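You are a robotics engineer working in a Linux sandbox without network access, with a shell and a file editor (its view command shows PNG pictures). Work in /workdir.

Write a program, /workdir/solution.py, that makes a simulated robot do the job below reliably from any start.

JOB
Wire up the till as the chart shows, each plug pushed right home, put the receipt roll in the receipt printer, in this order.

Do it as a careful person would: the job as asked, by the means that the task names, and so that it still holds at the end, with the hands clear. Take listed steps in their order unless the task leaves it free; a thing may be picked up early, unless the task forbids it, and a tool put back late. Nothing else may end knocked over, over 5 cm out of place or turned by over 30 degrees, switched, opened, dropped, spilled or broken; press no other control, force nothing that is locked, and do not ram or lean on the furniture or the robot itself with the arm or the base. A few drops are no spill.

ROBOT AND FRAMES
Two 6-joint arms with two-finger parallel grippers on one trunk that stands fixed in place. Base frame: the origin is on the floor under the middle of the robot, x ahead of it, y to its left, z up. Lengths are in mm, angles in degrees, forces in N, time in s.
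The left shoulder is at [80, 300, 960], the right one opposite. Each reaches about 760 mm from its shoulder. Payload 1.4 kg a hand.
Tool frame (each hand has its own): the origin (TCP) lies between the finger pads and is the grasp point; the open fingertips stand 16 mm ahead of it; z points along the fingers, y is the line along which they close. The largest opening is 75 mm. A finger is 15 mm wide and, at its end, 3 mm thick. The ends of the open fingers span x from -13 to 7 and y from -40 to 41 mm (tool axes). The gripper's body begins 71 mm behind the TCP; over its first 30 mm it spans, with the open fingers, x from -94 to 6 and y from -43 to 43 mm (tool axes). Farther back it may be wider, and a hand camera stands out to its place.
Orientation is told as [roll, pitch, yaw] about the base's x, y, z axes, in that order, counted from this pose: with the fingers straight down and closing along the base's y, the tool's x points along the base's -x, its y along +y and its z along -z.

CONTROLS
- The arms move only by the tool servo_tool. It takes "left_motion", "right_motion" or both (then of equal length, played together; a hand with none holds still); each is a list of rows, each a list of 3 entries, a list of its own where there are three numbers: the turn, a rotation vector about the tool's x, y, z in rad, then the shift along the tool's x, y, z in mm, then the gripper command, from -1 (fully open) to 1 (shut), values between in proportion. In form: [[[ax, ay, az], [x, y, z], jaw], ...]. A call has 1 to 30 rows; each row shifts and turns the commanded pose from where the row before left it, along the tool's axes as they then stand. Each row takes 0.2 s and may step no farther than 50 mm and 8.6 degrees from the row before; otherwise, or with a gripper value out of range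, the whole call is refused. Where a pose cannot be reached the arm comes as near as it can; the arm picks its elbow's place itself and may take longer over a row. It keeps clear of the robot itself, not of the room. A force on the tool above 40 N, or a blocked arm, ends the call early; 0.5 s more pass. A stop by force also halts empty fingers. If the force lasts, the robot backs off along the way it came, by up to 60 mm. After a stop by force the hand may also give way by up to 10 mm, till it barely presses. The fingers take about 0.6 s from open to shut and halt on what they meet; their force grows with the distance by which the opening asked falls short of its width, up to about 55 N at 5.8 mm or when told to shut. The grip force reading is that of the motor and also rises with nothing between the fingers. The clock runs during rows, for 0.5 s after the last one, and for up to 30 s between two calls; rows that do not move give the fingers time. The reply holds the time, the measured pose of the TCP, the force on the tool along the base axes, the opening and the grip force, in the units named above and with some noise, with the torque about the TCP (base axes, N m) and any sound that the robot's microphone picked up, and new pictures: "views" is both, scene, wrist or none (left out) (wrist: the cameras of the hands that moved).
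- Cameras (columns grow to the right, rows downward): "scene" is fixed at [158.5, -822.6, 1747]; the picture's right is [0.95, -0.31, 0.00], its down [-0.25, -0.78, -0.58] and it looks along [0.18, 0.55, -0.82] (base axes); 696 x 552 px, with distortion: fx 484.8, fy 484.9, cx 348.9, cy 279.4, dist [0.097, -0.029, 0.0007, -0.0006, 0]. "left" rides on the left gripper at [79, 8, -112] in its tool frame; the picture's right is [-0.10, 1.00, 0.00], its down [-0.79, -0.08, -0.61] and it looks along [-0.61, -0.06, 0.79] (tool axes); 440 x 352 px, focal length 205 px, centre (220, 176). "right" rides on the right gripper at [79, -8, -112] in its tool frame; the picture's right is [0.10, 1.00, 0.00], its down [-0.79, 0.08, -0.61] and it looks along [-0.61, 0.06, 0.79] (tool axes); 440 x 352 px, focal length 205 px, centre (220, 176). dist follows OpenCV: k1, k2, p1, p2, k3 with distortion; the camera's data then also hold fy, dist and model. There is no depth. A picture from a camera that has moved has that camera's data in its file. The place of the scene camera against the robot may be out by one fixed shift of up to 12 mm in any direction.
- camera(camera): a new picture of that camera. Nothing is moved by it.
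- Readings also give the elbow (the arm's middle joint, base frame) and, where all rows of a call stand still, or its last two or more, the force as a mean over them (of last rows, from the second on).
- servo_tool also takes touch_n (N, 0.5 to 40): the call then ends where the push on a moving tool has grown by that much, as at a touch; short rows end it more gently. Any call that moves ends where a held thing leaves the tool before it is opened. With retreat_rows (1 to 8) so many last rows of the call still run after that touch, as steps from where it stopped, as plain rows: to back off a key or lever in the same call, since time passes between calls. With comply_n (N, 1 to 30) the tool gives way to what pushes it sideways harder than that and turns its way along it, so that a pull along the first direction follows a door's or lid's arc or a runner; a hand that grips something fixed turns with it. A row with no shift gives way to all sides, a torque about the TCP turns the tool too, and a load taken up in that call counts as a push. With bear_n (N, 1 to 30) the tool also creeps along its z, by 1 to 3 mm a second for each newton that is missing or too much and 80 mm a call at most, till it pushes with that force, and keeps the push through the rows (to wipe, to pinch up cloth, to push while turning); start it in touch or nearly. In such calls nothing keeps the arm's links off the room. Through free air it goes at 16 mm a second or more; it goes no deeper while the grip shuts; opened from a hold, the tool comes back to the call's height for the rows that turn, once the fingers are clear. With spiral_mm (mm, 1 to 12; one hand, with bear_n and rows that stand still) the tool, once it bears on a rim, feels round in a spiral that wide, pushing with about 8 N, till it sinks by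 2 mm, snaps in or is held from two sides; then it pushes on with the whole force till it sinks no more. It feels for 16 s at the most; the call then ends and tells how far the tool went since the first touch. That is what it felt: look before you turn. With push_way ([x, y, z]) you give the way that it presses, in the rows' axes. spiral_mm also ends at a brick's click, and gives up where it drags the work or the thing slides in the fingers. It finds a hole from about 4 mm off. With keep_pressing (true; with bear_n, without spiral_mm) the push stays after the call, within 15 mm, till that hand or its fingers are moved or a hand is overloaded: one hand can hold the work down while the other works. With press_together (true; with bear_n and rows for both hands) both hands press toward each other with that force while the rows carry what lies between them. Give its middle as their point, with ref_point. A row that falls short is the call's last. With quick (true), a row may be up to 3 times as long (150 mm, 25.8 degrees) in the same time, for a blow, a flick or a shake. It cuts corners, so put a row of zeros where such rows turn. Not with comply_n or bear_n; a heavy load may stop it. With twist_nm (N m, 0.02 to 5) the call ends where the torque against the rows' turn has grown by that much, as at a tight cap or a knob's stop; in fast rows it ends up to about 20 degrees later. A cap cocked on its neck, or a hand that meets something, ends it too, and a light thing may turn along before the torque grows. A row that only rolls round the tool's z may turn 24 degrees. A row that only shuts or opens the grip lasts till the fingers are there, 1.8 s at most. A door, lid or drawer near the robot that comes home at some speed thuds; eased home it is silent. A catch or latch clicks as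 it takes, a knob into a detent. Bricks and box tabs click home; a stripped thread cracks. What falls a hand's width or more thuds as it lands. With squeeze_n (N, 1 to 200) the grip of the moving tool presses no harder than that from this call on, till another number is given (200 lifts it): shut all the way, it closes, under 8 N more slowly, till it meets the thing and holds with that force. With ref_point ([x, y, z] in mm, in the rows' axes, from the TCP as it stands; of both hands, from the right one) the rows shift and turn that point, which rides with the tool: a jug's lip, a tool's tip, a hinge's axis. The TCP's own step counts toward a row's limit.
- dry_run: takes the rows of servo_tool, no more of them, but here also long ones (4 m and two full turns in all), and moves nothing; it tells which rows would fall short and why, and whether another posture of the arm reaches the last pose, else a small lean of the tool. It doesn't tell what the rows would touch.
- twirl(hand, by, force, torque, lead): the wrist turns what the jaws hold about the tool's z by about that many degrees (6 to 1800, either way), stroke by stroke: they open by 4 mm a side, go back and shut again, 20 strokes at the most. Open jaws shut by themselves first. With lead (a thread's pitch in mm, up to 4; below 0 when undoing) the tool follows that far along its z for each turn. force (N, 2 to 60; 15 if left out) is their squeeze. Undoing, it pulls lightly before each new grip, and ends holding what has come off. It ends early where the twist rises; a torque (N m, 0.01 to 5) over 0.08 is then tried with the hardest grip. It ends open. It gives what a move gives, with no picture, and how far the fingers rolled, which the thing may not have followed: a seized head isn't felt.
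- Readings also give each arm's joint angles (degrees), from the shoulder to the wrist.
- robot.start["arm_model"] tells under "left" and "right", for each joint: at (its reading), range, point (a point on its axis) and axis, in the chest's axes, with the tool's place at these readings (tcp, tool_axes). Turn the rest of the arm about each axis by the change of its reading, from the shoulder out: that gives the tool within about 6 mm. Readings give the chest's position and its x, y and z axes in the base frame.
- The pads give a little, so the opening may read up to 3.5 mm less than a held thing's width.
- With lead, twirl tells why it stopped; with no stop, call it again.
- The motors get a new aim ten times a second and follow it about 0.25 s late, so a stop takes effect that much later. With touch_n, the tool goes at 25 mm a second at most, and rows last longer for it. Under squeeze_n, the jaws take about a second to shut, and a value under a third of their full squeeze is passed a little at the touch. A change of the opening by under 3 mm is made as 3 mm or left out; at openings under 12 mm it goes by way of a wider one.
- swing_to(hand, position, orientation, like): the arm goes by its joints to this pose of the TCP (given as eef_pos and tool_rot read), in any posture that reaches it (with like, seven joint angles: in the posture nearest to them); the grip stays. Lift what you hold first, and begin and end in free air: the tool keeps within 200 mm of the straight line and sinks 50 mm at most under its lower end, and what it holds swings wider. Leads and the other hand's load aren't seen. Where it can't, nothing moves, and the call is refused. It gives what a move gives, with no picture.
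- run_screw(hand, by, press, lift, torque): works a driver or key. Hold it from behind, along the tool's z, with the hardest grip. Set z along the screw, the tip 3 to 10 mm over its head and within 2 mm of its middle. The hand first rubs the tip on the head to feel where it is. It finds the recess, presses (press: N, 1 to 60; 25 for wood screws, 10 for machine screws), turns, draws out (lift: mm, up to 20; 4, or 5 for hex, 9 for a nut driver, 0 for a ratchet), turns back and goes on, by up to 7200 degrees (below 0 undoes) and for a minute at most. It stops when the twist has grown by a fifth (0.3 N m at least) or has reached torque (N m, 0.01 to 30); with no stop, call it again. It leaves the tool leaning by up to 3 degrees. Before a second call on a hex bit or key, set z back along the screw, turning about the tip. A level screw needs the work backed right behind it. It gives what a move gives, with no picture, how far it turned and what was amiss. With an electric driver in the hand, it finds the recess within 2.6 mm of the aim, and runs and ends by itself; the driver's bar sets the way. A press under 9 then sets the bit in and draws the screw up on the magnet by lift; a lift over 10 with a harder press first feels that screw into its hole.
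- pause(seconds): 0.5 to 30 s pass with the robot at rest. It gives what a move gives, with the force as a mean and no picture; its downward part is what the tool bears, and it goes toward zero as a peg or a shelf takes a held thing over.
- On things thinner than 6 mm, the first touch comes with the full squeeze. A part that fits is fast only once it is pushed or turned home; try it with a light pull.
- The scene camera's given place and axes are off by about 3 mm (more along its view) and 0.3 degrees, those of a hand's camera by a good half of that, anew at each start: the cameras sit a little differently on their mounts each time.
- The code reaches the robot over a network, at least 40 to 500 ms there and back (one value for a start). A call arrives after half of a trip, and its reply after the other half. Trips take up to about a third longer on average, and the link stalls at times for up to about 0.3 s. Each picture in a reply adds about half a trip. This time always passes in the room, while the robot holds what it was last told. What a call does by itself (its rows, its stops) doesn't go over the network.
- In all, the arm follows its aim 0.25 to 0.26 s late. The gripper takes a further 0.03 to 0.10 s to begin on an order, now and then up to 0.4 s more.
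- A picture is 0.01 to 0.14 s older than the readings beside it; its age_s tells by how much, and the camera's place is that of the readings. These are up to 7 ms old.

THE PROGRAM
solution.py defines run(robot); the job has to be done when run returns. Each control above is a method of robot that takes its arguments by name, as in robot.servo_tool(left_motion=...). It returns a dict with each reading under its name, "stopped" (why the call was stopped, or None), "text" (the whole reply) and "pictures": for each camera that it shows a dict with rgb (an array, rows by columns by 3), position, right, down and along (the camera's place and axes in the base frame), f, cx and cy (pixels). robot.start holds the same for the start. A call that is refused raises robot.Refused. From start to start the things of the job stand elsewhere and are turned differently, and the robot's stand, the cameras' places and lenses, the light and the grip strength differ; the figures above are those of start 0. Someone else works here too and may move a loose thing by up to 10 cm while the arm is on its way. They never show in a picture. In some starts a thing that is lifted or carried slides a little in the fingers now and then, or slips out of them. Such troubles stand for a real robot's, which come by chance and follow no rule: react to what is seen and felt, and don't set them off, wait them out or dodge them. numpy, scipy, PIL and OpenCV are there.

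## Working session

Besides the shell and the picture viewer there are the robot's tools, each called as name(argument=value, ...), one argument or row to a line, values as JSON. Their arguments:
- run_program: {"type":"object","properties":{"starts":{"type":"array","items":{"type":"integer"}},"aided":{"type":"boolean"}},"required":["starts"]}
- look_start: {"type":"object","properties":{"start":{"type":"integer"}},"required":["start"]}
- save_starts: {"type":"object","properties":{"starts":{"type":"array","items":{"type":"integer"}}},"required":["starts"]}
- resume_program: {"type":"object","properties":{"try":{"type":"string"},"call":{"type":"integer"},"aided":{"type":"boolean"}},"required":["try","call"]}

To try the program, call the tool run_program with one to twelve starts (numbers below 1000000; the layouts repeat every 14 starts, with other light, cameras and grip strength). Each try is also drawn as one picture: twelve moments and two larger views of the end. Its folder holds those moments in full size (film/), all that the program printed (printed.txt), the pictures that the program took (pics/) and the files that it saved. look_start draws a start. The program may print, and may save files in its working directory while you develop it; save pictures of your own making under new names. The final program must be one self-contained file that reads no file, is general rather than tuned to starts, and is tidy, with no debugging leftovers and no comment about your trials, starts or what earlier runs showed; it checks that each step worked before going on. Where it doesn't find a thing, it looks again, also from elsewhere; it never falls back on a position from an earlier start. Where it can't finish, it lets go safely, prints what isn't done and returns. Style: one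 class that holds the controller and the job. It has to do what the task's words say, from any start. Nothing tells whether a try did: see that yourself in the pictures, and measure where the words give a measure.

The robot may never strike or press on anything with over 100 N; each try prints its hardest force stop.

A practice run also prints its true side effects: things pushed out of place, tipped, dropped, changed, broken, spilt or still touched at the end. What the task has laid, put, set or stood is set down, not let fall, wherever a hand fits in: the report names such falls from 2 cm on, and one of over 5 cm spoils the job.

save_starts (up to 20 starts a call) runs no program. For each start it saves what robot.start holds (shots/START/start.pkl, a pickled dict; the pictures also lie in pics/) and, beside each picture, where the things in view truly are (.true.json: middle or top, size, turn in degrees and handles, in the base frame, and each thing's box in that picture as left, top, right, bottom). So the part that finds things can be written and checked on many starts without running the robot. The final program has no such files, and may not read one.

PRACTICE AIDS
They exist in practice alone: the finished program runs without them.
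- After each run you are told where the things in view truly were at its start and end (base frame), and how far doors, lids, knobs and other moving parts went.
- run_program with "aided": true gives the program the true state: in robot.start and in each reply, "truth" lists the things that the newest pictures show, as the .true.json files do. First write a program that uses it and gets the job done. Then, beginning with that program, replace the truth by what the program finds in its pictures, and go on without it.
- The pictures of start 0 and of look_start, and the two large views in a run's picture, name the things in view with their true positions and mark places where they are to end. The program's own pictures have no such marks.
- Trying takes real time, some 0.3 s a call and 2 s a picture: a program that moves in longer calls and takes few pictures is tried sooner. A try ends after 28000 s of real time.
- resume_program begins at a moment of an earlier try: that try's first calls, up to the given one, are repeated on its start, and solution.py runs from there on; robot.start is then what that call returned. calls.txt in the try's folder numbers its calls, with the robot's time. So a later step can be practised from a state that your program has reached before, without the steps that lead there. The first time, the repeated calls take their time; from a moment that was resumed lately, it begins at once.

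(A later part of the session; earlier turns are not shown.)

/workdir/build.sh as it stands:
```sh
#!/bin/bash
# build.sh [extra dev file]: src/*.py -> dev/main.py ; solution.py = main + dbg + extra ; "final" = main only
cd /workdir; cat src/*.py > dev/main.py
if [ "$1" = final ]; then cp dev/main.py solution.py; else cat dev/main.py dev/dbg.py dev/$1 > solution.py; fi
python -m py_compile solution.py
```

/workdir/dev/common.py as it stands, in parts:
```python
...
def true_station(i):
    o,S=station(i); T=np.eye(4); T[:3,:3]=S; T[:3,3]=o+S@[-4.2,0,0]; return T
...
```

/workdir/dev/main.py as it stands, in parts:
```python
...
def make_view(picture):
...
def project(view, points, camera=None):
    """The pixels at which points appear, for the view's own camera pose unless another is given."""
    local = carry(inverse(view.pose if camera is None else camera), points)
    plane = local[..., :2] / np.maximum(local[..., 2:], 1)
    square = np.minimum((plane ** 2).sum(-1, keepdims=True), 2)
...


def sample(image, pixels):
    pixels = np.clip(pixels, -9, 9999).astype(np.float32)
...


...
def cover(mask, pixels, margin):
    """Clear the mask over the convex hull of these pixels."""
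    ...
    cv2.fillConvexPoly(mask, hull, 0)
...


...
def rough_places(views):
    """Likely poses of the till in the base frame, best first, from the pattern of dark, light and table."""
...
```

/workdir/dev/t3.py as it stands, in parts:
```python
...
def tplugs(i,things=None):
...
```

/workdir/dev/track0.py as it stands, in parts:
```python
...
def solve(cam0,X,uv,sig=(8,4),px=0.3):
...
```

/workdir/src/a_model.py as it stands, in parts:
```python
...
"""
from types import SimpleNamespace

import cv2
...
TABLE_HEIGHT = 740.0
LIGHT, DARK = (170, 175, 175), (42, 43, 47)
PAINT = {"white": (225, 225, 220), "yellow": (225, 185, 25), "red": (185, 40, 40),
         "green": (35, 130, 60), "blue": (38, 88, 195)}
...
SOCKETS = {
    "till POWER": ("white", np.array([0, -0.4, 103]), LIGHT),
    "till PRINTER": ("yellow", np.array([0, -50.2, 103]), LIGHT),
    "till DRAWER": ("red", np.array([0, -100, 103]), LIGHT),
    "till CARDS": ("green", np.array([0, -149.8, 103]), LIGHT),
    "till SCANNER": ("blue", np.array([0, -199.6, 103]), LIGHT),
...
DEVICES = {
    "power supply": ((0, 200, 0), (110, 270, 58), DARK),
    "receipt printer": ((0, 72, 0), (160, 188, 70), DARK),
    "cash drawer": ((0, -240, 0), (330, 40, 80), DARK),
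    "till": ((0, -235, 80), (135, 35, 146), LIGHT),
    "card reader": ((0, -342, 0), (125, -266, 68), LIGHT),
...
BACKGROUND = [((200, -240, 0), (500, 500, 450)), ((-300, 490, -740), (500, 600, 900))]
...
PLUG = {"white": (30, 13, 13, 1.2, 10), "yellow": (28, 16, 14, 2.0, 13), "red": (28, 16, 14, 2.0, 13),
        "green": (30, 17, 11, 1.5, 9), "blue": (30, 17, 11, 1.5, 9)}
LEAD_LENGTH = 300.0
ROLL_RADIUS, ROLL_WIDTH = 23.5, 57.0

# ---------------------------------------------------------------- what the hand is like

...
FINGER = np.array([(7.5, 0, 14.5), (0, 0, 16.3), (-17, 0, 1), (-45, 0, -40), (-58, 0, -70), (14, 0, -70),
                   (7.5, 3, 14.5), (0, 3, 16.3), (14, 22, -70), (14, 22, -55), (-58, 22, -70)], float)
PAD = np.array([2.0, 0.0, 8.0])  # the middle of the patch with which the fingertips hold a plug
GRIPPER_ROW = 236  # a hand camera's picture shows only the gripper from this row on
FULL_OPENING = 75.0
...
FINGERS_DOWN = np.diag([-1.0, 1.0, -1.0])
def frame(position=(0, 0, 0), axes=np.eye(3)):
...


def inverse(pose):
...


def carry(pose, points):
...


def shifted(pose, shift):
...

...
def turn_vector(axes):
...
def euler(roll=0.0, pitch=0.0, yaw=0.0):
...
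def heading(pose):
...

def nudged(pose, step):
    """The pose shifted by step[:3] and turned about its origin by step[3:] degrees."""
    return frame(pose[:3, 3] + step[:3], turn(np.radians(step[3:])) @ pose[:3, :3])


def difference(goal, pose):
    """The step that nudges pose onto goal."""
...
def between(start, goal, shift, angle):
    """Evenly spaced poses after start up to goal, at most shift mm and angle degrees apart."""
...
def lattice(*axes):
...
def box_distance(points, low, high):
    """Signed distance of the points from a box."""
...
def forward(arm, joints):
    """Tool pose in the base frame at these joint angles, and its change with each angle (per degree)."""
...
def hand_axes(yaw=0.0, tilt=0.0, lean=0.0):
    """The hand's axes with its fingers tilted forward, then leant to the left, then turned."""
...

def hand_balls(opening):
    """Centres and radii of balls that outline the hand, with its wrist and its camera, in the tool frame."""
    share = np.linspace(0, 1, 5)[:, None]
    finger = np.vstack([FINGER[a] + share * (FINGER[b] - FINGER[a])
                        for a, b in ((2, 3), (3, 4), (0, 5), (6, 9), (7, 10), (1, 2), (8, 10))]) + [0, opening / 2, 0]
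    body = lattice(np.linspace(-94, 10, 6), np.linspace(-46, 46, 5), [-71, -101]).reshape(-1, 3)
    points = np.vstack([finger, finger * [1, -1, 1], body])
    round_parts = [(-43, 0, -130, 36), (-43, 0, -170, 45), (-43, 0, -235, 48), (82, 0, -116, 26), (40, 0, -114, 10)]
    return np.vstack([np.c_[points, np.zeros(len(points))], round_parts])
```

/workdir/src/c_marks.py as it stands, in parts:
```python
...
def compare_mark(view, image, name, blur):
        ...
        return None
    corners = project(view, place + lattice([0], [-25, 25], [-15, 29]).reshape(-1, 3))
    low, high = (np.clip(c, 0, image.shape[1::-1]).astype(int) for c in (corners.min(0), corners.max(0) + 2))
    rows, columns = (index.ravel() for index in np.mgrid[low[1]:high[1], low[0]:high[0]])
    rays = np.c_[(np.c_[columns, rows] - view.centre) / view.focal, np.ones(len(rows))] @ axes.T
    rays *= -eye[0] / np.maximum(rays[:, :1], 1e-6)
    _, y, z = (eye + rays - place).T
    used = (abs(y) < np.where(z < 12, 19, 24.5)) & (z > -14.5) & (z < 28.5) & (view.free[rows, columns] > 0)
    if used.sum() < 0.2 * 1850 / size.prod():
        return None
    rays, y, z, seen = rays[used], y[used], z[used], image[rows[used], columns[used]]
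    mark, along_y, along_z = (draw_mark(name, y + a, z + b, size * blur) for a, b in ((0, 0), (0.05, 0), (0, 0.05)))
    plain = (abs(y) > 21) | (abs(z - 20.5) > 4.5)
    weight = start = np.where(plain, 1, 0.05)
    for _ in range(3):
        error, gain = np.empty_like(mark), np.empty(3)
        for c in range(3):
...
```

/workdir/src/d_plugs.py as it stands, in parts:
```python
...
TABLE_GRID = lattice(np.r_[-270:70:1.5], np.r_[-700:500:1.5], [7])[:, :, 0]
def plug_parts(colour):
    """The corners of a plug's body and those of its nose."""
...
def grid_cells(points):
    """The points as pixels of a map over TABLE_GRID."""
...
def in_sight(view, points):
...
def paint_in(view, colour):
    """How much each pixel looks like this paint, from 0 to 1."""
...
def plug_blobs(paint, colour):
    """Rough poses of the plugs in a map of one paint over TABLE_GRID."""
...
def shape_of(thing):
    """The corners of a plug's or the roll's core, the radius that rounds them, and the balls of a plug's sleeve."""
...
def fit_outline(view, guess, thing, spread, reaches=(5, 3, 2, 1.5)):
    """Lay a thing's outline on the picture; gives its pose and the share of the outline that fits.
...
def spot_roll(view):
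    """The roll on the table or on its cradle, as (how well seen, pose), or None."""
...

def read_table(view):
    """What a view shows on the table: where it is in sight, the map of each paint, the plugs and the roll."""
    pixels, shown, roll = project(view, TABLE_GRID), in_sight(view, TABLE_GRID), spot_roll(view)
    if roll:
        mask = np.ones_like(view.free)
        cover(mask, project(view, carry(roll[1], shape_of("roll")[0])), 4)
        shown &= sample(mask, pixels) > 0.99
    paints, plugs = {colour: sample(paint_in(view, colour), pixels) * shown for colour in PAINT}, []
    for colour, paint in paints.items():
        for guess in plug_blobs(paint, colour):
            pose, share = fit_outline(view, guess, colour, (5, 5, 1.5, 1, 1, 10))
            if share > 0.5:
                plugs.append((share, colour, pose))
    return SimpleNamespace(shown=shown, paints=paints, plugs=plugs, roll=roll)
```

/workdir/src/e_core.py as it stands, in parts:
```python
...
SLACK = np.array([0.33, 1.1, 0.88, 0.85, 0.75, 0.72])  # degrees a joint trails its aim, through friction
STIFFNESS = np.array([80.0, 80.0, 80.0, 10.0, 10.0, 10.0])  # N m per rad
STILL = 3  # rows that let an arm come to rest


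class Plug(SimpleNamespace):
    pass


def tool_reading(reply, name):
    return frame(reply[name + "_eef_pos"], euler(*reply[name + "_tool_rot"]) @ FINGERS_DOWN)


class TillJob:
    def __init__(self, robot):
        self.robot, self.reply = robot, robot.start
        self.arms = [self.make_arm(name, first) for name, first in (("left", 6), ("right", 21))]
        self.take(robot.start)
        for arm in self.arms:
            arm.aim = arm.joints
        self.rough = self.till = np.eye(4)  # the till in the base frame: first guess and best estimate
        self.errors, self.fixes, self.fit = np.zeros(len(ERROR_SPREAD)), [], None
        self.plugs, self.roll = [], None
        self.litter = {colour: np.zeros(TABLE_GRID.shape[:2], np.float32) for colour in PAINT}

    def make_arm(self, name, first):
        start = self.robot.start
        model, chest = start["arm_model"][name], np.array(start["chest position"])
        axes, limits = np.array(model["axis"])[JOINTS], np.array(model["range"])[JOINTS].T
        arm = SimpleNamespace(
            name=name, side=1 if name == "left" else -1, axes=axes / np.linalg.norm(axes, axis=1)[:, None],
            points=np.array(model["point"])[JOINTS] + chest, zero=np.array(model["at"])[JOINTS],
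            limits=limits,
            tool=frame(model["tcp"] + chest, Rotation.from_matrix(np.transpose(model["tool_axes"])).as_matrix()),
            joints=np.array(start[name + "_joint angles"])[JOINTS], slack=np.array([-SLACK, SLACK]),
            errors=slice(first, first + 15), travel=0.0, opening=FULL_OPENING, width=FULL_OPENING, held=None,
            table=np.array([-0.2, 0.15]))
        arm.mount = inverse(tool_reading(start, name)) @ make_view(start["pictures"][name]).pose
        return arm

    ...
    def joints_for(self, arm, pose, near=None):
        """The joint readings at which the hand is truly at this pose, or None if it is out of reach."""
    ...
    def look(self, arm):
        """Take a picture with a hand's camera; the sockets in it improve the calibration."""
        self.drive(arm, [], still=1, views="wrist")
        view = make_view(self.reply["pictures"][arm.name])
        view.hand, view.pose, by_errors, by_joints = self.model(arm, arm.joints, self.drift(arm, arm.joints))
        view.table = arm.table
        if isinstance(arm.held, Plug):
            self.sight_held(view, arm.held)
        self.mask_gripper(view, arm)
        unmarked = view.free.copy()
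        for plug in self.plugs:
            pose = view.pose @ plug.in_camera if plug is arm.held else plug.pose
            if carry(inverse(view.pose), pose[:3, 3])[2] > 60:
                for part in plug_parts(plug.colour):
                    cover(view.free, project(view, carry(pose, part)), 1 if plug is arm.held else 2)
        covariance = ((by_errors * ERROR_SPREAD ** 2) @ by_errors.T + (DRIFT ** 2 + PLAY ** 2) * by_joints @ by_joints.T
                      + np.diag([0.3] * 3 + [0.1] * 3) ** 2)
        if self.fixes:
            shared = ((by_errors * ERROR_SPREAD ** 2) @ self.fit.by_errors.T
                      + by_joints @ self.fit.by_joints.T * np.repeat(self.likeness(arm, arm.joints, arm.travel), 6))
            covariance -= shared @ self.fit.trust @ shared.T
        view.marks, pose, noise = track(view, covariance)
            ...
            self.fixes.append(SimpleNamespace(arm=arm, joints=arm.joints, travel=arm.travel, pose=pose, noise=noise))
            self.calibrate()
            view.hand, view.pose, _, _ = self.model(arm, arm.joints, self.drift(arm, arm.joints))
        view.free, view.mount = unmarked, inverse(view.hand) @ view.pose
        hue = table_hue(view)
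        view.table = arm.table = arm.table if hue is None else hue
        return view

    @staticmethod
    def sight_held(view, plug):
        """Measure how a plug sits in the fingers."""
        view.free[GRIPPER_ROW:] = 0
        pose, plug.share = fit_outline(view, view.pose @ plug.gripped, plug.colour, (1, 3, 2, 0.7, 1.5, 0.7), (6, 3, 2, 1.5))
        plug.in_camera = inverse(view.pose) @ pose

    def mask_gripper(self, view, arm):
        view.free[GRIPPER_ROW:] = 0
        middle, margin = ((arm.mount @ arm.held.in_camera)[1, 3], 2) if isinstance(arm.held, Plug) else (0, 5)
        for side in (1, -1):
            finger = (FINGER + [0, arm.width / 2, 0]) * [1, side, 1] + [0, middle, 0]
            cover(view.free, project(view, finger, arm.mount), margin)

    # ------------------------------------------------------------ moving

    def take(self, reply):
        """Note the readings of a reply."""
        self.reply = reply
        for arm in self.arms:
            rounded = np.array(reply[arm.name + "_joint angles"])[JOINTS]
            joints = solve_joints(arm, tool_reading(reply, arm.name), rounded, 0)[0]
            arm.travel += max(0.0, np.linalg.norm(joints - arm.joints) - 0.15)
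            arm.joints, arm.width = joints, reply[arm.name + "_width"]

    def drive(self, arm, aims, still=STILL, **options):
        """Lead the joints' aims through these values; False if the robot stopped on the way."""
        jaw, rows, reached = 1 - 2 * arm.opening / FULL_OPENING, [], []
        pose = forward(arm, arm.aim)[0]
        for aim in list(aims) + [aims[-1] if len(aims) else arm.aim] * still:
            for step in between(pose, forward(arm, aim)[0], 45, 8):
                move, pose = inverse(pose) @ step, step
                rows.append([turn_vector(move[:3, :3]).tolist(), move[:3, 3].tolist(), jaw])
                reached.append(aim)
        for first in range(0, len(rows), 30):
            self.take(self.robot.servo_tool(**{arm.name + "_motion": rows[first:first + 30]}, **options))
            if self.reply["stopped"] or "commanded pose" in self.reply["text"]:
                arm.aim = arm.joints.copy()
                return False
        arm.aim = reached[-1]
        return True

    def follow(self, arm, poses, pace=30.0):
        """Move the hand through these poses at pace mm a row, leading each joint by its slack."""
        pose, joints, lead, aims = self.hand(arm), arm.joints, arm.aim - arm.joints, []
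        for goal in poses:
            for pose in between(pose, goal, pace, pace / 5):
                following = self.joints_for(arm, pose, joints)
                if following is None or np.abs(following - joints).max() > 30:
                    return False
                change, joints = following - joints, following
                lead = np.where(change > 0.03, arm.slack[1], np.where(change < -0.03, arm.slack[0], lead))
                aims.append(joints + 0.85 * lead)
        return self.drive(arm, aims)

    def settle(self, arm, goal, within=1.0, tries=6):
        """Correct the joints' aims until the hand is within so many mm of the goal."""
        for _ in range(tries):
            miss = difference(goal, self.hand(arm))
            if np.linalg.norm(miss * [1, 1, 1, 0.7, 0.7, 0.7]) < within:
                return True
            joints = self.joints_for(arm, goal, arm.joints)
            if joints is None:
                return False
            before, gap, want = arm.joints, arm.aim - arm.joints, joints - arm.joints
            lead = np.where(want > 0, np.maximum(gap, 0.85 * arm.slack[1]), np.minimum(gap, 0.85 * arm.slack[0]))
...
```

```bash
cd /workdir && python - <<'E'
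p='src/a_model.py'; s=open(p).read()
s=s.replace('''"receipt printer": ((0, 72, 0), (160, 188, 70), DARK),''','''"receipt printer": ((0, 72, 0), (160, 188, 74), DARK),''')
s=s.replace('''LEAD_LENGTH = 300.0
ROLL_RADIUS, ROLL_WIDTH = 23.5, 57.0
''','''LEAD_LENGTH = 300.0
ROLL_RADIUS, ROLL_WIDTH = 23.5, 57.0
BAY = np.array([54.0, 130.3, 40.0])  # the middle of a roll that lies in the printer
''')
a=s.index('def hand_balls')
s=s[:a]+'''def finger_corners(opening):
    """The corners of the two fingers in the tool frame."""
    return np.array([(FINGER + [0, opening / 2, 0]) * [1, side, 1] for side in (1, -1)])


def hand_balls(opening):
    """Centres and radii of balls that outline the hand, with its wrist and its camera, in the tool frame."""
    corners = finger_corners(opening)
    edges = [np.linspace(corners[:, a], corners[:, b], 6)
             for a, b in ((2, 3), (3, 4), (0, 5), (6, 9), (7, 10), (1, 2), (8, 10))]
    body = lattice(np.linspace(-94, 10, 9), np.linspace(-46, 46, 3), [-71, -101])
    points = np.vstack([np.reshape(edges, (-1, 3)), body.reshape(-1, 3)])
    round_parts = [(-43, 0, -130, 36), (-43, 0, -170, 45), (-43, 0, -235, 48),
                   (82, 0, -116, 24), (55, 0, -114, 10), (30, 0, -114, 10)]
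    return np.vstack([np.c_[points, np.zeros(len(points))], round_parts])


def grip_pose(kind, pose, grip):
    """The hand's pose for a grip on a plug or the roll that lies at this pose."""
    axes = euler(yaw=heading(pose)) @ hand_axes(grip.skew, grip.tilt, grip.lean)
    hand = frame(carry(pose, (grip.slide, 0, 0)) - axes @ PAD, axes)
    if kind == "roll":
        return shifted(hand, [0, 0, grip.lift])
    lowest = carry(hand, finger_corners(PLUG[kind][1] + grip.room))[..., 2].min()
    return shifted(hand, [0, 0, pose[2, 3] - PLUG[kind][2] / 2 + grip.lift - lowest])


def seated(socket, depth, offset=(0, 0)):
    """The pose of a plug whose nose is so deep in a socket, or that far off it in y and z."""
    colour, place, _ = SOCKETS[socket]
    return frame(place + [depth - PLUG[colour][0] / 2 - PLUG[colour][4], *offset])

'''
s=s.replace("from types import SimpleNamespace\n","from collections import Counter, namedtuple\nfrom itertools import islice, product\nfrom types import SimpleNamespace\n")
open(p,'w').write(s)

p='src/c_marks.py'; s=open(p).read()
s=s.replace("used.sum() < 0.2 * 1850 / size.prod()","used.sum() * size.prod() < 180")
open(p,'w').write(s)

p='src/d_plugs.py'; s=open(p).read()
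a=s.index('def read_table')
s=s[:a]+'''def read_table(view, covered):
    """What a view shows of the table, leaving out the bodies whose corners are given.

    Gives where it is in sight, the map of each paint, and the plugs as (how well seen, colour, pose)."""
    mask = np.ones_like(view.free)
    for corners in covered:
        if carry(inverse(view.pose), corners)[:, 2].min() > 30:
            cover(mask, project(view, corners), 4)
    pixels = project(view, TABLE_GRID)
    shown = in_sight(view, TABLE_GRID) & (sample(mask, pixels) > 0.99)
    paints, plugs = {colour: sample(paint_in(view, colour), pixels) * shown for colour in PAINT}, []
    for colour, paint in paints.items():
        for guess in plug_blobs(paint, colour):
            pose, share = fit_outline(view, guess, colour, (5, 5, 1.5, 1, 1, 10))
            if share > 0.5:
                plugs.append((share, colour, pose))
    return shown, paints, plugs

'''
open(p,'w').write(s)

p='src/e_core.py'; s=open(p).read()
a=s.index('class Plug('); b=s.index('def tool_reading')
s=s[:a]+'''# How the hand is turned against a thing, how much wider the fingers stand than it, and where on it they land.
Grip = namedtuple("Grip", "tilt lean skew room slide lift")


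class Setback(Exception):
    """A step did not work."""


'''+s[b:]
s=s.replace("isinstance(arm.held, Plug)","plug_held").replace("        view.table = arm.table\n        if plug_held:","        view.table, plug_held = arm.table, arm.held is not None and arm.held is not self.roll\n        if plug_held:")
s=s.replace("        self.mask_gripper(view, arm)\n        unmarked","        self.mask_gripper(view, arm, arm.held if plug_held else None)\n        unmarked")
s=s.replace("plug.colour","plug.kind")
a=s.index('    @staticmethod\n    def sight_held'); b=s.index('    # ------------------------------------------------------------ moving')
s=s[:a]+'''    @staticmethod
    def sight_held(view, plug):
        """Measure how a plug sits in the fingers."""
        view.free[GRIPPER_ROW:] = 0
        pose, plug.share = fit_outline(view, view.pose @ plug.gripped, plug.kind, (0.5, 3, 2, 0.4, 0.4, 0.4), (6, 3, 2, 1.5))
        plug.in_camera = inverse(view.pose) @ pose

    @staticmethod
    def mask_gripper(view, arm, plug=None):
        """Mask the fingers; a plug between them tells more closely where they are."""
        view.free[GRIPPER_ROW:] = 0
        middle, margin = ((arm.mount @ plug.in_camera)[1, 3], 2) if plug else (0, 5)
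        for finger in finger_corners(arm.width):
            cover(view.free, project(view, finger + [0, middle, 0], arm.mount), margin)

    def in_hand(self, arm):
        """The pose of the held thing in the tool frame."""
        return nudged(arm.mount, self.errors[arm.errors][9:]) @ arm.held.in_camera

'''+s[b:]
s=s.replace("            table=np.array([-0.2, 0.15]))","            table=np.array([-0.2, 0.15]), ready=False, parked=False)")
s=s.replace("            arm.aim = arm.joints\n","            arm.aim = arm.rest = arm.joints\n")
s=s.replace("        self.litter = {","        self.setbacks, self.dice = Counter(), np.random.default_rng(0)\n        self.litter = {")
a=s.index('    def drive(')
s=s[:a]+'''    def drive(self, arm, aims, still=STILL, **options):
        """Lead the joints' aims through these values; False if the robot stopped on the way."""
        jaw, rows, aims = 1 - 2 * arm.opening / FULL_OPENING, [], list(aims) or [arm.aim]
        pose = forward(arm, arm.aim)[0]
        for aim in aims + aims[-1:] * (still - 1):
            for step in between(pose, forward(arm, aim)[0], 45, 8):
                move, pose = inverse(pose) @ step, step
                rows.append([turn_vector(move[:3, :3]).tolist(), move[:3, 3].tolist(), jaw])
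        arm.aim = aims[-1]
        for first in range(0, len(rows), 30):
            self.take(self.robot.servo_tool(**{arm.name + "_motion": rows[first:first + 30]}, **options))
            if self.reply["stopped"] or "commanded pose" in self.reply["text"]:
                arm.aim = arm.joints
                break
        if arm.held and arm.width < arm.held.width - 4:
            raise Setback(f"the {arm.held.kind} slipped out of the fingers")
        return arm.aim is aims[-1]

    def follow(self, arm, poses, pace=30.0):
        """Move the hand through these poses at pace mm a row, leading each joint by its slack."""
        pose, joints, lead, aims = self.hand(arm), arm.joints, np.clip(arm.aim - arm.joints, *arm.slack), []
        for goal in poses:
            for pose in between(pose, goal, pace, pace / 5):
                following = self.joints_for(arm, pose, joints)
                if following is None or np.abs(following - joints).max() > 30:
                    raise Setback("a pose is out of reach")
                change, joints = following - joints, following
                lead = np.where(change > 0.03, arm.slack[1], np.where(change < -0.03, arm.slack[0], lead))
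                aims.append(joints + 0.85 * lead)
        if not self.drive(arm, aims):
            raise Setback(f"the arm was stopped ({self.reply['stopped']})")

    def settle(self, arm, goal, within=1.0, tries=6, weights=(1, 1, 1, 0.7, 0.7, 0.7)):
        """Correct the joints' aims until the hand is within so many mm of the goal."""
        for _ in range(tries):
            joints = self.joints_for(arm, goal, arm.joints)
            if joints is None or np.linalg.norm(difference(goal, self.hand(arm)) * weights) < within:
                return
            before, gap, want = arm.joints, arm.aim - arm.joints, joints - arm.joints
            lead = np.where(want > 0, np.maximum(gap, 0.85 * arm.slack[1]), np.minimum(gap, 0.85 * arm.slack[0]))
            self.drive(arm, [np.where(np.abs(want) > 0.025 * within, joints + lead, arm.aim)])
            moved, gap = arm.joints - before, arm.aim - arm.joints
            for way, sign in enumerate((-1, 1)):
                arm.slack[way] = np.where((sign * moved > 0.04) & (np.abs(gap) < 2 * SLACK), gap, arm.slack[way])

    def give(self, arm, joints):
        """How far each joint's aim has to lead for a push of 1 N into the sockets."""
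        return np.degrees(self.till[:3, 0] @ np.degrees(forward(arm, joints)[1][:3]) / 1000 / STIFFNESS)

    def press(self, arm, goal, force):
        """Push toward a pose with a pulse of force along x (or pull, if it is negative), keeping the wrist straight."""
        joints = self.joints_for(arm, goal, arm.joints)
        if joints is None:
            raise Setback("a pose is out of reach")
        advance = np.linalg.solve(forward(arm, joints)[1], np.r_[self.till[:3, 0] * np.sign(force), 0, 0, 0])
        lead = np.where(abs(advance) > 0.02, 0.85 * np.where(advance > 0, arm.slack[1], arm.slack[0]),
                        np.clip(arm.aim - arm.joints, *arm.slack))
        ramp = np.r_[1:abs(force):4.5] * np.sign(force)
        forces = np.r_[ramp, force, force, force, ramp[::-1]]
        self.drive(arm, joints + lead + np.outer(forces, self.give(arm, joints)))

    def relax(self, arm):
        self.drive(arm, [arm.joints])

    def set_jaws(self, arm, opening, **options):
        arm.opening = opening
        self.drive(arm, [], still=6, **options)

    # ------------------------------------------------------------ finding a way

    def obstacles(self, arm):
        """Boxes round what this arm's hand has to keep clear of."""
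        boxes = [box[:2] for box in DEVICES.values()] + BACKGROUND
        boxes += [SOCKETS[plug.socket][1] + np.array([(-42, -9, -7), (0, 9, 7)]) for plug in self.plugs if plug.socket]
        other = self.arms[arm is self.arms[0]]
        bodies = [(carry(self.hand(other, other.rest), hand_balls(20)[:, :3]), 40)]
        if self.roll and self.roll is not arm.held:
            bodies.append((carry(self.roll.pose, shape_of("roll")[0]), 1))
        return np.array(boxes + [(points.min(0) - margin, points.max(0) + margin) for points, margin in bodies])

    def clearances(self, arm, poses, opening, load=np.zeros((0, 3)), boxes=None):
        """The distance of the hand and its load from the obstacles, at each of these poses."""
        balls = np.vstack([hand_balls(opening), np.c_[load, np.zeros(len(load))]])
        boxes = self.obstacles(arm) if boxes is None else boxes
        return np.array([(box_distance(carry(pose, balls[:, :3])[:, None], boxes[:, 0], boxes[:, 1]) - balls[:, 3:]).min()
                         for pose in poses])

    def reaches(self, arm, poses, joints=None):
        """Whether the arm can pass through these poses without a jump of its joints."""
        for pose in poses:
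            before, joints = joints, self.joints_for(arm, pose, joints)
            if joints is None or (before is not None and np.abs(joints - before).max() > 30):
                return False
        return True

    def travel(self, arm, goal, height=150.0, pull=(0, 0, 0)):
        """Take the hand to a pose by a short free way that crosses at this height or more.

        pull shifts the top of the first rise, so that a lead in the hand stays slack."""
        start, opening, load = self.hand(arm), max(arm.width, arm.opening), np.zeros((0, 3))
        if arm.held:
            shape = shape_of("roll")[0] if arm.held is self.roll else np.vstack(plug_parts(arm.held.kind))
            load = carry(self.in_hand(arm), shape)
        ends = self.clearances(arm, [start, goal], opening, load)
        ways = []
        for level, back, share, upright in product(height + np.array([0, 45, 90]), (1000, -70, -130), (1, 0), (0, 1)):
            if share == 0 and not np.any(pull):
                continue
            up, over = (shifted(pose, [min(0, back - pose[0, 3]), 0, max(0, level - pose[2, 3])])
                        for pose in (shifted(start, np.multiply(pull, share)), goal))
            middle = (up[:3, 3] + over[:3, 3]) / 2
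            stops = [start, up] + [frame(middle, hand_axes(self.bearing(arm, middle), 25))] * upright + [over, goal]
            way = [pose for a, b in zip(stops, stops[1:]) for pose in between(a, b, 30, 6)]
            ways.append((len(way) + 10 * (1 - share), way))
        boxes, rated = self.obstacles(arm), []
        for length, way in sorted(ways, key=lambda item: item[0]):
            if rated and length > min(rated)[0]:
                break
            apart = np.linalg.norm([[pose[:3, 3] - end[:3, 3] for end in (start, goal)] for pose in way], axis=2)
            wanted = np.minimum((ends - 2 + 0.1 * apart).min(1), 18)
            lack = (wanted - self.clearances(arm, way, opening, load, boxes)).max()
            if lack < 10 and self.reaches(arm, way, arm.joints):
                rated.append((length + 4 * max(lack, 0), len(rated), way))
        if not rated:
            raise Setback("there is no free way")
        arm.parked = False
        self.follow(arm, min(rated)[2])

    def bearing(self, arm, point):
        """The direction of a point from the arm's shoulder."""
        way = point - carry(inverse(self.till), arm.points[0])
        return np.degrees(np.arctan2(way[1], way[0]))

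    def park(self, arm):
        """Draw an arm back to its own side."""
        for out in (460, 380, 300):
            pose = inverse(self.till) @ frame((280, arm.side * out, TABLE_HEIGHT + 200), hand_axes(arm.side * 15))
            joints = self.joints_for(arm, pose)
            if not arm.parked and joints is not None and self.clearances(arm, [pose], 20)[0] > 35:
                self.travel(arm, pose, 170)
                arm.parked, arm.rest = True, joints

    def turn_to(self, arm):
        """Make room for this arm to work."""
        self.park(self.arms[arm is self.arms[0]])

'''
s=s.replace("STILL = 3  # rows","STILL = 4  # rows")
open(p,'w').write(s)
E
cat > src/f_job.py <<'E'
    # ------------------------------------------------------------ finding the things

    def find_till(self):
        """Place the till roughly from whole pictures, then exactly from its sockets."""
        pictures = self.robot.start["pictures"]
        for _ in range(3):
            views = [make_view(pictures[name]) for name in ("left", "right", "scene")]
            for view, arm in zip(views, self.arms):
                self.mask_gripper(view, arm)
            for place in rough_places(views)[:2]:
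                self.rough = self.till = place
                for arm in self.arms:
                    self.lock_on(arm)
                if self.fixes:
                    return
            pictures = {name: self.robot.camera(camera=name)["pictures"][name] for name in pictures}
        raise Setback("the till was not found")

    def lock_on(self, arm):
        """Look at the sockets from several sides, to learn how this arm truly stands to them."""
        middle = np.clip(0.6 * self.hand(arm)[1, 3] - 20, -200, 60)
        arm.opening, seen = 3, 0
        for x, aside, z, yaw, tilt in ((-130, 0, 175, 0, 30), (-100, -40, 115, -25, 40), (-100, 40, 115, 25, 40),
                                       (-190, 0, 175, 0, 40), (-170, -100, 175, 15, 45), (-230, -60, 150, -10, 50)):
            pose = frame((x, middle + aside, z), hand_axes(yaw, tilt))
            if seen < 3 and (seen or z > 140) and self.reaches(arm, [pose]):
                try:
                    self.travel(arm, pose, z)
                    seen += self.look(arm).marks > 1
                except Setback:
                    continue
        arm.ready, arm.rest = seen > 1, arm.joints
        if self.fixes:
            self.park(arm)

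    def arms_for(self, *points):
        """The arms that can work, each with the cost of using it at these points, the best first."""
        costs = [(sum(abs(carry(self.till, point)[1] - arm.points[0][1]) for point in points) / 60 + 2 * arm.parked, arm)
                 for arm in self.arms if arm.ready]
        return sorted(costs, key=lambda item: item[0])

    def look_at(self, point, yaw=0.0):
        """Look down on a point of the table and note what lies there."""
        for (tilt, ahead), (_, arm) in product(((0, 15), (20, 70), (40, 170)), self.arms_for(point)):
            for way in (yaw, self.bearing(arm, point)):
                place = np.r_[point[:2], 165] - euler(yaw=way)[:, 0] * ahead
                pose = frame(np.minimum(place, [-110, 400, 165]), hand_axes(way, tilt))
                if self.clearances(arm, [pose], 3)[0] > 20 and self.reaches(arm, [pose]):
                    self.turn_to(arm)
                    arm.opening = 3
                    self.travel(arm, pose)
                    return self.note_table(self.look(arm))

    def note_table(self, view):
        """Bring the list of loose plugs, the roll's place and the map of litter up to date."""
        found = spot_roll(view)
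        if found and (self.roll is None or found[0] > 0.6):
            self.roll = SimpleNamespace(kind="roll", pose=found[1])
        plugged = [plug for plug in self.plugs if plug.socket]
        covered = [carry(plug.pose, plug_parts(plug.kind)[0] * [1.5, 1, 1]) for plug in plugged]
        if self.roll:
            covered.append(carry(self.roll.pose, shape_of("roll")[0] * 1.15))
        shown, paints, found = read_table(view, covered)
        loose = [SimpleNamespace(kind=colour, pose=pose, socket=None, share=share, fresh=True)
                 for share, colour, pose in found]
        for plug in self.plugs:
            around = carry(plug.pose, lattice([-20, 0, 20], [-12, 12], [0])[:, :, 0])
            if not (plug.socket or sample(shown.astype(np.float32), grid_cells(around)).min() > 0.5):
                plug.share *= 0.9
                loose.append(plug)
        self.plugs = plugged
        for plug in sorted(loose, key=lambda plug: -plug.share):
            alike = [other for other in self.plugs if other.kind == plug.kind]
            if len(alike) < 2 and all(other.socket or distance(other.pose, plug.pose) > 25 for other in alike):
                self.plugs.append(plug)
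        for colour, paint in paints.items():
            self.litter[colour][shown] = paint[shown]

    def search(self, found):
        """Look over the table from one place after another until found() holds."""
        for x, y, yaw in ((-130, 280, 0), (-130, -20, 0), (-130, -280, 0), (-130, -500, 0), (-90, 400, -20),
                          (-190, 130, 20), (-70, 130, -20), (-190, -380, -20), (-70, -150, 20), (-60, -570, 25)):
            if found():
                break
            self.look_at(np.array([x, y, 0.0]), yaw)
        return found()

    # ------------------------------------------------------------ choosing how to take a plug

    def litter_at(self, plug, pose, xs, ys):
        """How much of these points round a plug's pose is covered by other leads."""
        cells = grid_cells(carry(pose, lattice(xs, ys, [0])[:, :, 0]))
        return np.max([sample(paint, cells) for colour, paint in self.litter.items() if colour != plug.kind], 0).mean()

    def grips(self, plug, pose, arm, options):
        """Those of the options (cost, grip) that this arm can use on a plug at this pose, the best first."""
        width, boxes, rated = PLUG[plug.kind][1], self.obstacles(arm), []
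        for cost, grip in options:
            beside = np.linspace(width / 2 + 2, (width + grip.room) / 2 + 5, 6)
            litter = self.litter_at(plug, pose, grip.slide + np.r_[-6:13:3], np.r_[-beside, beside])
            luck = 4 * self.dice.random() * min(self.setbacks[plug.kind], 3)
            rated.append((cost + luck + litter * (30 if grip.lift > 3 else 100), grip))
        for cost, grip in sorted(rated):
            hand = grip_pose(plug.kind, pose, grip)
            way = [hand, shifted(hand, [0, 0, 35]), self.hover(hand)]
            if self.clearances(arm, way, width + grip.room, boxes=boxes).min() > 4 and self.reaches(arm, way):
                yield cost, grip

    @staticmethod
    def hover(hand):
        """The pose from which the hand comes down to a grip: above it, and off the devices' faces."""
        return shifted(hand, [-np.clip(hand[0, 3] + 60, 0, 25), 0, 95])

    def can_seat(self, arm, socket, in_hand):
        """Whether this arm can push a plug home that it holds like this."""
        colour = SOCKETS[socket][0]
        way = [seated(socket, depth) @ inverse(in_hand) for depth in (PLUG[colour][4], -40)]
        joints = self.joints_for(arm, way[0])
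        if joints is None or not self.reaches(arm, way, joints):
            return False
        pushing = joints + 24 * self.give(arm, joints)
        return (((arm.limits[0] < pushing) & (pushing < arm.limits[1])).all()
                and self.clearances(arm, way, PLUG[colour][1]).min() > 4)

    def plan_grip(self, plug, pose, socket):
        """The best (cost, arm, grip) to take a plug at this pose straight to a socket, or None."""
        plans = []
        for arm_cost, arm in self.arms_for(pose[:3, 3], SOCKETS[socket][1]):
            held = {tilt: inverse(grip_pose(plug.kind, pose, Grip(tilt, 0, 0, 0, 0, 0))) @ pose for tilt in (47, 41, 34)}
            tilts = [tilt for tilt in held if self.can_seat(arm, socket, held[tilt])]
            options = [((47 - grip.tilt) / 3 + abs(grip.lean) / 2 + abs(grip.skew) / 4 + (22 - grip.room) / 5
                        + abs(grip.slide) / 2 + grip.lift, grip)
                       for grip in map(Grip._make, product(tilts, (0, 9, -9), (0, 12, -12), (22, 12), (0, -4), (0, 4.5)))]
            if not plans or arm_cost < plans[0][0]:
                plans += [(arm_cost + cost, arm, grip) for cost, grip in islice(self.grips(plug, pose, arm, options), 1)]
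        return min(plans, key=lambda plan: plan[0], default=None)

    def anchor(self, plug):
        """Where a plug's lead is fast, if its other end is in a socket."""
        return next((carry(other.pose, (-27, 0, 0)) for other in self.plugs if other.kind == plug.kind and other.socket), None)

    def free_places(self, plug, pose):
        """Poses on the open table, near this one, to which a plug's lead lets it go, the best first."""
        rated, anchor = [], self.anchor(plug)
        for x, aside, turning in product(np.r_[-80:-181:-25], np.r_[-150:151:30], np.r_[-120:121:30]):
            place = frame((x, pose[1, 3] + aside, PLUG[plug.kind][2] / 2), euler(yaw=heading(pose) + turning))
            if anchor is None or np.linalg.norm(carry(place, (-27, 0, 0)) - anchor) < LEAD_LENGTH - 25:
                litter = self.litter_at(plug, place, np.r_[-24:31:6], np.r_[-24:25:4])
                rated.append((distance(place, pose) / 10 + abs(turning) / 8 + 150 * litter, place))
        return [place for _, place in sorted(rated, key=lambda item: item[0])]

    def plan_shift(self, plug, socket):
        """How to move a plug that lies awkwardly to where it can be taken for a socket: (arm, grip, place)."""
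        options = [(abs(grip.tilt - 20) / 10 + abs(grip.lean) / 3 + abs((grip.skew + 90) % 180 - 90) / 5
                    + (22 - grip.room) / 5 + grip.lift / 2, grip)
                   for grip in map(Grip._make, product((35, 20, 0), (0, 10, -10, 18, -18, 26, -26),
                                                       (0, 20, -20, 180, 160, 200), (22, 12), (0,), (0, 4.5)))]
        ways = [(arm_cost + cost, arm, grip) for arm_cost, arm in self.arms_for(plug.pose[:3, 3])
                for cost, grip in islice(self.grips(plug, plug.pose, arm, options), 12)]
        for place in self.free_places(plug, plug.pose)[:250] if ways else []:
            for _, arm, grip in sorted(ways, key=lambda way: way[0]):
                square = grip._replace(lean=0, skew=180 * round(grip.skew / 180))
                if next(self.grips(plug, place, arm, [(0, square)]), None):
                    plan = self.plan_grip(plug, place, socket)
                    if plan and not (plan[2].lean or plan[2].skew):
                        return arm, grip, place
                    break
        raise Setback(f"a {plug.kind} plug lies out of reach")

    # ------------------------------------------------------------ taking and laying down

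    def pick(self, arm, thing, grip):
        """Close in on a thing, looking as the hand comes nearer, and grip it."""
        width = PLUG[thing.kind][1]
        self.turn_to(arm)
        arm.opening = width + grip.room
        self.travel(arm, self.hover(grip_pose(thing.kind, thing.pose, grip)), 130)
        for above, spread in ((25, (4, 4, 1, 1, 1, 6)), (15, (1.2, 3, 1.5, 0.7, 0.7, 3))):
            view = self.look(arm)
            pose, share = fit_outline(view, thing.pose, thing.kind, spread, (7, 4, 2.5, 1.5))
            if share < 0.45 or distance(pose, thing.pose) > 12:
                thing.fresh = False
                raise Setback(f"a {thing.kind} plug is not where it was")
            thing.pose = pose
            goal = shifted(grip_pose(thing.kind, pose, grip), [0, 0, above])
            self.follow(arm, [goal], 15)
            self.settle(arm, goal, grip.room / 8, 5)
        for above, tries in ((4, 3), (0, 0)):
            goal = shifted(grip_pose(thing.kind, thing.pose, grip), [0, 0, above])
            self.follow(arm, [goal], 6)
            self.settle(arm, goal, 1.8, tries)
        self.set_jaws(arm, 0)
        if abs(arm.width - (width - 1)) > 1.3:
            raise Setback(f"the fingers missed a {thing.kind} plug")
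        held = inverse(self.hand(arm)) @ thing.pose
        ahead = held[:3, 0] * [1, 0, 1] / np.hypot(held[0, 0], held[2, 0])
        across = np.array([0, np.sign(held[1, 1]), 0])
        held = frame(held[:3, 3] * [1, 0, 1], np.column_stack([ahead, across, np.cross(ahead, across)]))
        thing.gripped = thing.in_camera = inverse(nudged(arm.mount, self.errors[arm.errors][9:])) @ held
        arm.held, thing.width = thing, arm.width
        for plug in self.plugs:
            plug.fresh = False

    def slack_pull(self, arm):
        """The shift toward its other end that keeps the held plug's lead slack as it is lifted."""
        anchor = self.anchor(arm.held)
        way = np.zeros(3) if anchor is None else (anchor - self.hand(arm)[:3, 3]) * [1, 1, 0]
        return way * max(0, 1 - 0.77 * LEAD_LENGTH / max(np.linalg.norm(way), 1))

    def lay_down(self, arm, place):
        plug, in_hand = arm.held, self.in_hand(arm)
        hand = place @ inverse(in_hand)
        hand = shifted(hand, [0, 0, max(0, -carry(hand, finger_corners(plug.width))[..., 2].min())])
        self.travel(arm, shifted(hand, [0, 0, 25]), 60, self.slack_pull(arm))
        self.follow(arm, [shifted(hand, [0, 0, -1])], 8)
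        self.let_go(arm, (0, 0, 60))

    def let_go(self, arm, away):
        """Open the fingers a little and draw the hand away by this shift."""
        thing, width = arm.held, arm.width
        if thing:
            thing.pose, arm.held = self.hand(arm) @ self.in_hand(arm), None
        self.set_jaws(arm, min(FULL_OPENING, max(arm.opening, width + 14)))
        self.follow(arm, [shifted(self.hand(arm), away)], 12)

    # ------------------------------------------------------------ plugging in

    def nose(self, arm, socket):
        """Where the held plug's nose is from a socket's mouth."""
        length, _, _, _, nose = PLUG[arm.held.kind]
        return carry(self.hand(arm) @ self.in_hand(arm), (length / 2 + nose, 0, 0)) - SOCKETS[socket][1]

    def plug_in(self, arm, socket):
        """Carry the held plug to a socket, push it home and let go."""
        plug = arm.held

        def at(depth, offset=(0, 0)):
            return seated(socket, depth, offset) @ inverse(self.in_hand(arm))

        self.look(arm)
        self.travel(arm, at(-40, (0, -3)), max(at(0)[2, 3] + 20, 95), self.slack_pull(arm))
        self.look(arm)
        for offset in ((0, 0), (0, 0), (1.2, -1), (-1.2, 1), (-1.2, -1), (1.2, 1)):
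            self.follow(arm, [at(-11, (0, -7))], 10)
            self.settle(arm, at(-11, (0, -7)), 2.5, 3)
            self.look(arm)
            self.follow(arm, [at(-5, offset)], 6)
            self.settle(arm, at(-5, offset), 1, 5, (0.4, 1, 1, 0.6, 0.6, 0.6))
            self.look(arm)
            self.settle(arm, at(-4, offset), 0.6, 14, (0.3, 1, 1, 0.5, 0.5, 0.5))
            if self.push_home(arm, socket, lambda depth: at(depth, offset)):
                self.relax(arm)
                plug.socket = socket
                self.let_go(arm, (-25, 0, 50))
                plug.pose = seated(socket, PLUG[plug.kind][4] - 1)
                return
            for force in (-1.5, -4, -7, -11, -15):
                if self.nose(arm, socket)[0] > -4:
                    self.press(arm, at(min(self.nose(arm, socket)[0] - 5, -2)), force)
        raise Setback(f"a {plug.kind} plug did not go into the {socket} socket")

    def push_home(self, arm, socket, at):
        """Push with growing force until the plug snaps in; False if it stands on the socket's rim."""
        nose = PLUG[arm.held.kind][4]
        self.press(arm, at(0), 1.5)
        for force in (8, 15, 20, 24, 28, 28):
            self.press(arm, at(self.nose(arm, socket)[0] + 2.5), force)
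            depth, *aside = self.nose(arm, socket)
            if "heard: snap" in self.reply["text"]:
                return True
            if np.hypot(*aside) > 4.5 or (force >= 20 and depth < 2):
                return False
        return False

    def next_plug(self):
        """The (plug, socket, plan) that is best done next. The low sockets come first, as leads will hang before them."""
        taken, choices = [plug.socket for plug in self.plugs], []
        for socket, (colour, place, _) in SOCKETS.items():
            if socket not in taken and self.setbacks[socket] < 8:
                cost = 60 * socket.startswith("till") + 12 * self.setbacks[socket]
                loose = [plug for plug in self.plugs if plug.kind == colour and not plug.socket]
                for plug in loose or [None]:
                    drag = sum(max(0, np.linalg.norm(other.pose[:3, 3] - place) - 250) for other in loose if other is not plug)
                    choices.append((cost + (drag / 8 if plug else 30), plug, socket))
        best = (np.inf, None, None, None)
        for cost, plug, socket in sorted(choices, key=lambda choice: choice[0]):
            if cost < best[0]:
                plan = plug and self.plan_grip(plug, plug.pose, socket)
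                best = min(best, (cost + (plan[0] if plan else 35), plug, socket, plan), key=lambda choice: choice[0])
        return best[1:]

    def wire_up(self):
        self.search(lambda: len(self.plugs) == len(SOCKETS))
        while True:
            plug, socket, plan = self.next_plug()
            if socket is None:
                return
            try:
                self.work_on(plug, socket, plan)
            except Setback as setback:
                self.setbacks.update([socket, SOCKETS[socket][0]])
                self.recover(setback)

    def work_on(self, plug, socket, plan):
        """Take the next step toward having a plug in this socket."""
        colour = SOCKETS[socket][0]
        if plug is None:
            if not self.search(lambda: any(plug.kind == colour and not plug.socket for plug in self.plugs)):
                raise Setback(f"a {colour} plug was not found")
        elif not plug.fresh:
            plug.fresh = True
            self.look_at(plug.pose[:3, 3])
        elif plan:
            self.pick(plan[1], plug, plan[2])
            self.plug_in(plan[1], socket)
        else:
            self.setbacks[socket] += 0.5
            arm, grip, place = self.plan_shift(plug, socket)
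            self.pick(arm, plug, grip)
            self.lay_down(arm, place)

    def recover(self, setback):
        """After a setback, leave both hands empty and off the table."""
        for arm in self.arms:
            if arm.held and arm.width < arm.held.width - 4:
                arm.held.pose[:2, 3], arm.held = self.hand(arm)[:2, 3], None
            if arm.held:
                pose = self.hand(arm) @ self.in_hand(arm)
                self.lay_down(arm, self.free_places(arm.held, pose)[0])
            elif self.hand(arm)[2, 3] < 60:
                self.let_go(arm, (0, 0, 60))

    def run(self):
        self.find_till()
        self.wire_up()
        for arm in self.arms:
            self.park(arm)


def run(robot):
    TillJob(robot).run()
E
python - <<'E'
p='/workdir/src/a_model.py'; s=open(p).read()
s=s.replace('''def nudged(''','''def distance(pose, other):
    return np.linalg.norm(pose[:3, 3] - other[:3, 3])


def nudged(''')
open(p,'w').write(s)
E
cat > dev/dbg.py <<'E'

# ======================================================== development only
import pickle as _pk, time as _time, traceback as _tb
np.set_printoptions(precision=1,suppress=True,linewidth=220)
_LOG=[]; _F=open('dbg.txt','a',buffering=1); _N=[0]
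def _s(a):
    if isinstance(a,(float,np.floating)): return '%.2f'%a
    if isinstance(a,np.ndarray): return '['+' '.join('%.1f'%x for x in a.ravel())+']'
    return str(a)
def say(*a): print('%4d'%_N[0],*map(_s,a),file=_F)
class Rec:
    def __init__(s,robot): s._r=robot; s.start=robot.start; s.Refused=robot.Refused; _LOG.append(('start',{},robot.start))
    def __getattr__(s,n):
        def f(**k):
            r=getattr(s._r,n)(**k); _N[0]+=1; _LOG.append((n,k,{a:b for a,b in r.items() if a!='pictures'}))
            extra=[l for l in r['text'].split('\n') if not l.startswith(('left_','right_','chest','time','stops so far','picture','{','left joints','right joints'))]
            if extra and n!='camera': say('!!',extra)
            return r
        return f
def pose6(T): return np.r_[T[:3,3],Rotation.from_matrix(T[:3,:3]).as_euler('xyz',degrees=True)].round(1)
def hand6(T): return pose6(T@frame(axes=FINGERS_DOWN))
def p3(T): return '(%.0f %.0f %.0f / %.0f)'%(*T[:3,3],heading(T))
def dump(): _pk.dump(_LOG,open('log.pkl','wb'))
def wrap(name,before=None,after=None):
    old=getattr(TillJob,name)
    def f(self,*a,**k):
        x=before(self,*a,**k) if before else None; r=old(self,*a,**k)
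        if after: after(self,r,x,*a,**k)
        return r
    setattr(TillJob,name,f)
def _after_look(self,v,before,arm,*a,**k):
    h=arm.held
    say('  look',arm.name[0],'marks',v.marks,hand6(v.hand),'corr',difference(v.hand,before)[:3],*(('held',getattr(h,'share',0.),pose6(frame(axes=hand_axes(0,47))@self.in_hand(arm))) if h else ()))
    _LOG.append(('view',dict(arm=arm.name,n=_N[0],pose=v.pose,hand=v.hand,mount=v.mount,marks=v.marks,joints=arm.joints,width=arm.width,travel=arm.travel,till=self.till,nominal=arm.mount,table=v.table,
        fix=(self.fixes[-1].pose,self.fixes[-1].noise) if v.marks else None,held=h and (h.kind,h.in_camera,h.gripped),plugs=[(p.kind,p.pose,p.socket) for p in self.plugs],roll=self.roll and self.roll.pose),self.reply))
wrap('look',lambda s,arm,*a,**k:s.hand(arm),_after_look)
wrap('drive',lambda s,arm,*a,**k:(arm.joints,arm.aim),lambda s,r,x,arm,aims,*a,**k:_LOG.append(('drive',dict(n=_N[0],arm=arm.name,q0=x[0],a0=x[1],q=arm.joints,a=arm.aim,rows=len(aims),slack=arm.slack.copy()),None)))
wrap('note_table',None,lambda s,*a:say('  table',*['%s%s%.1f%s'%(p.kind[0],p3(p.pose),p.share,'' if p.fresh else '?') for p in s.plugs if not p.socket],'roll',s.roll and p3(s.roll.pose)))
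wrap('work_on',lambda s,plug,socket,plan:say('WORK',socket,plug and (p3(plug.pose),plug.fresh),plan and (round(float(plan[0]),1),plan[1].name,tuple(plan[2]))))
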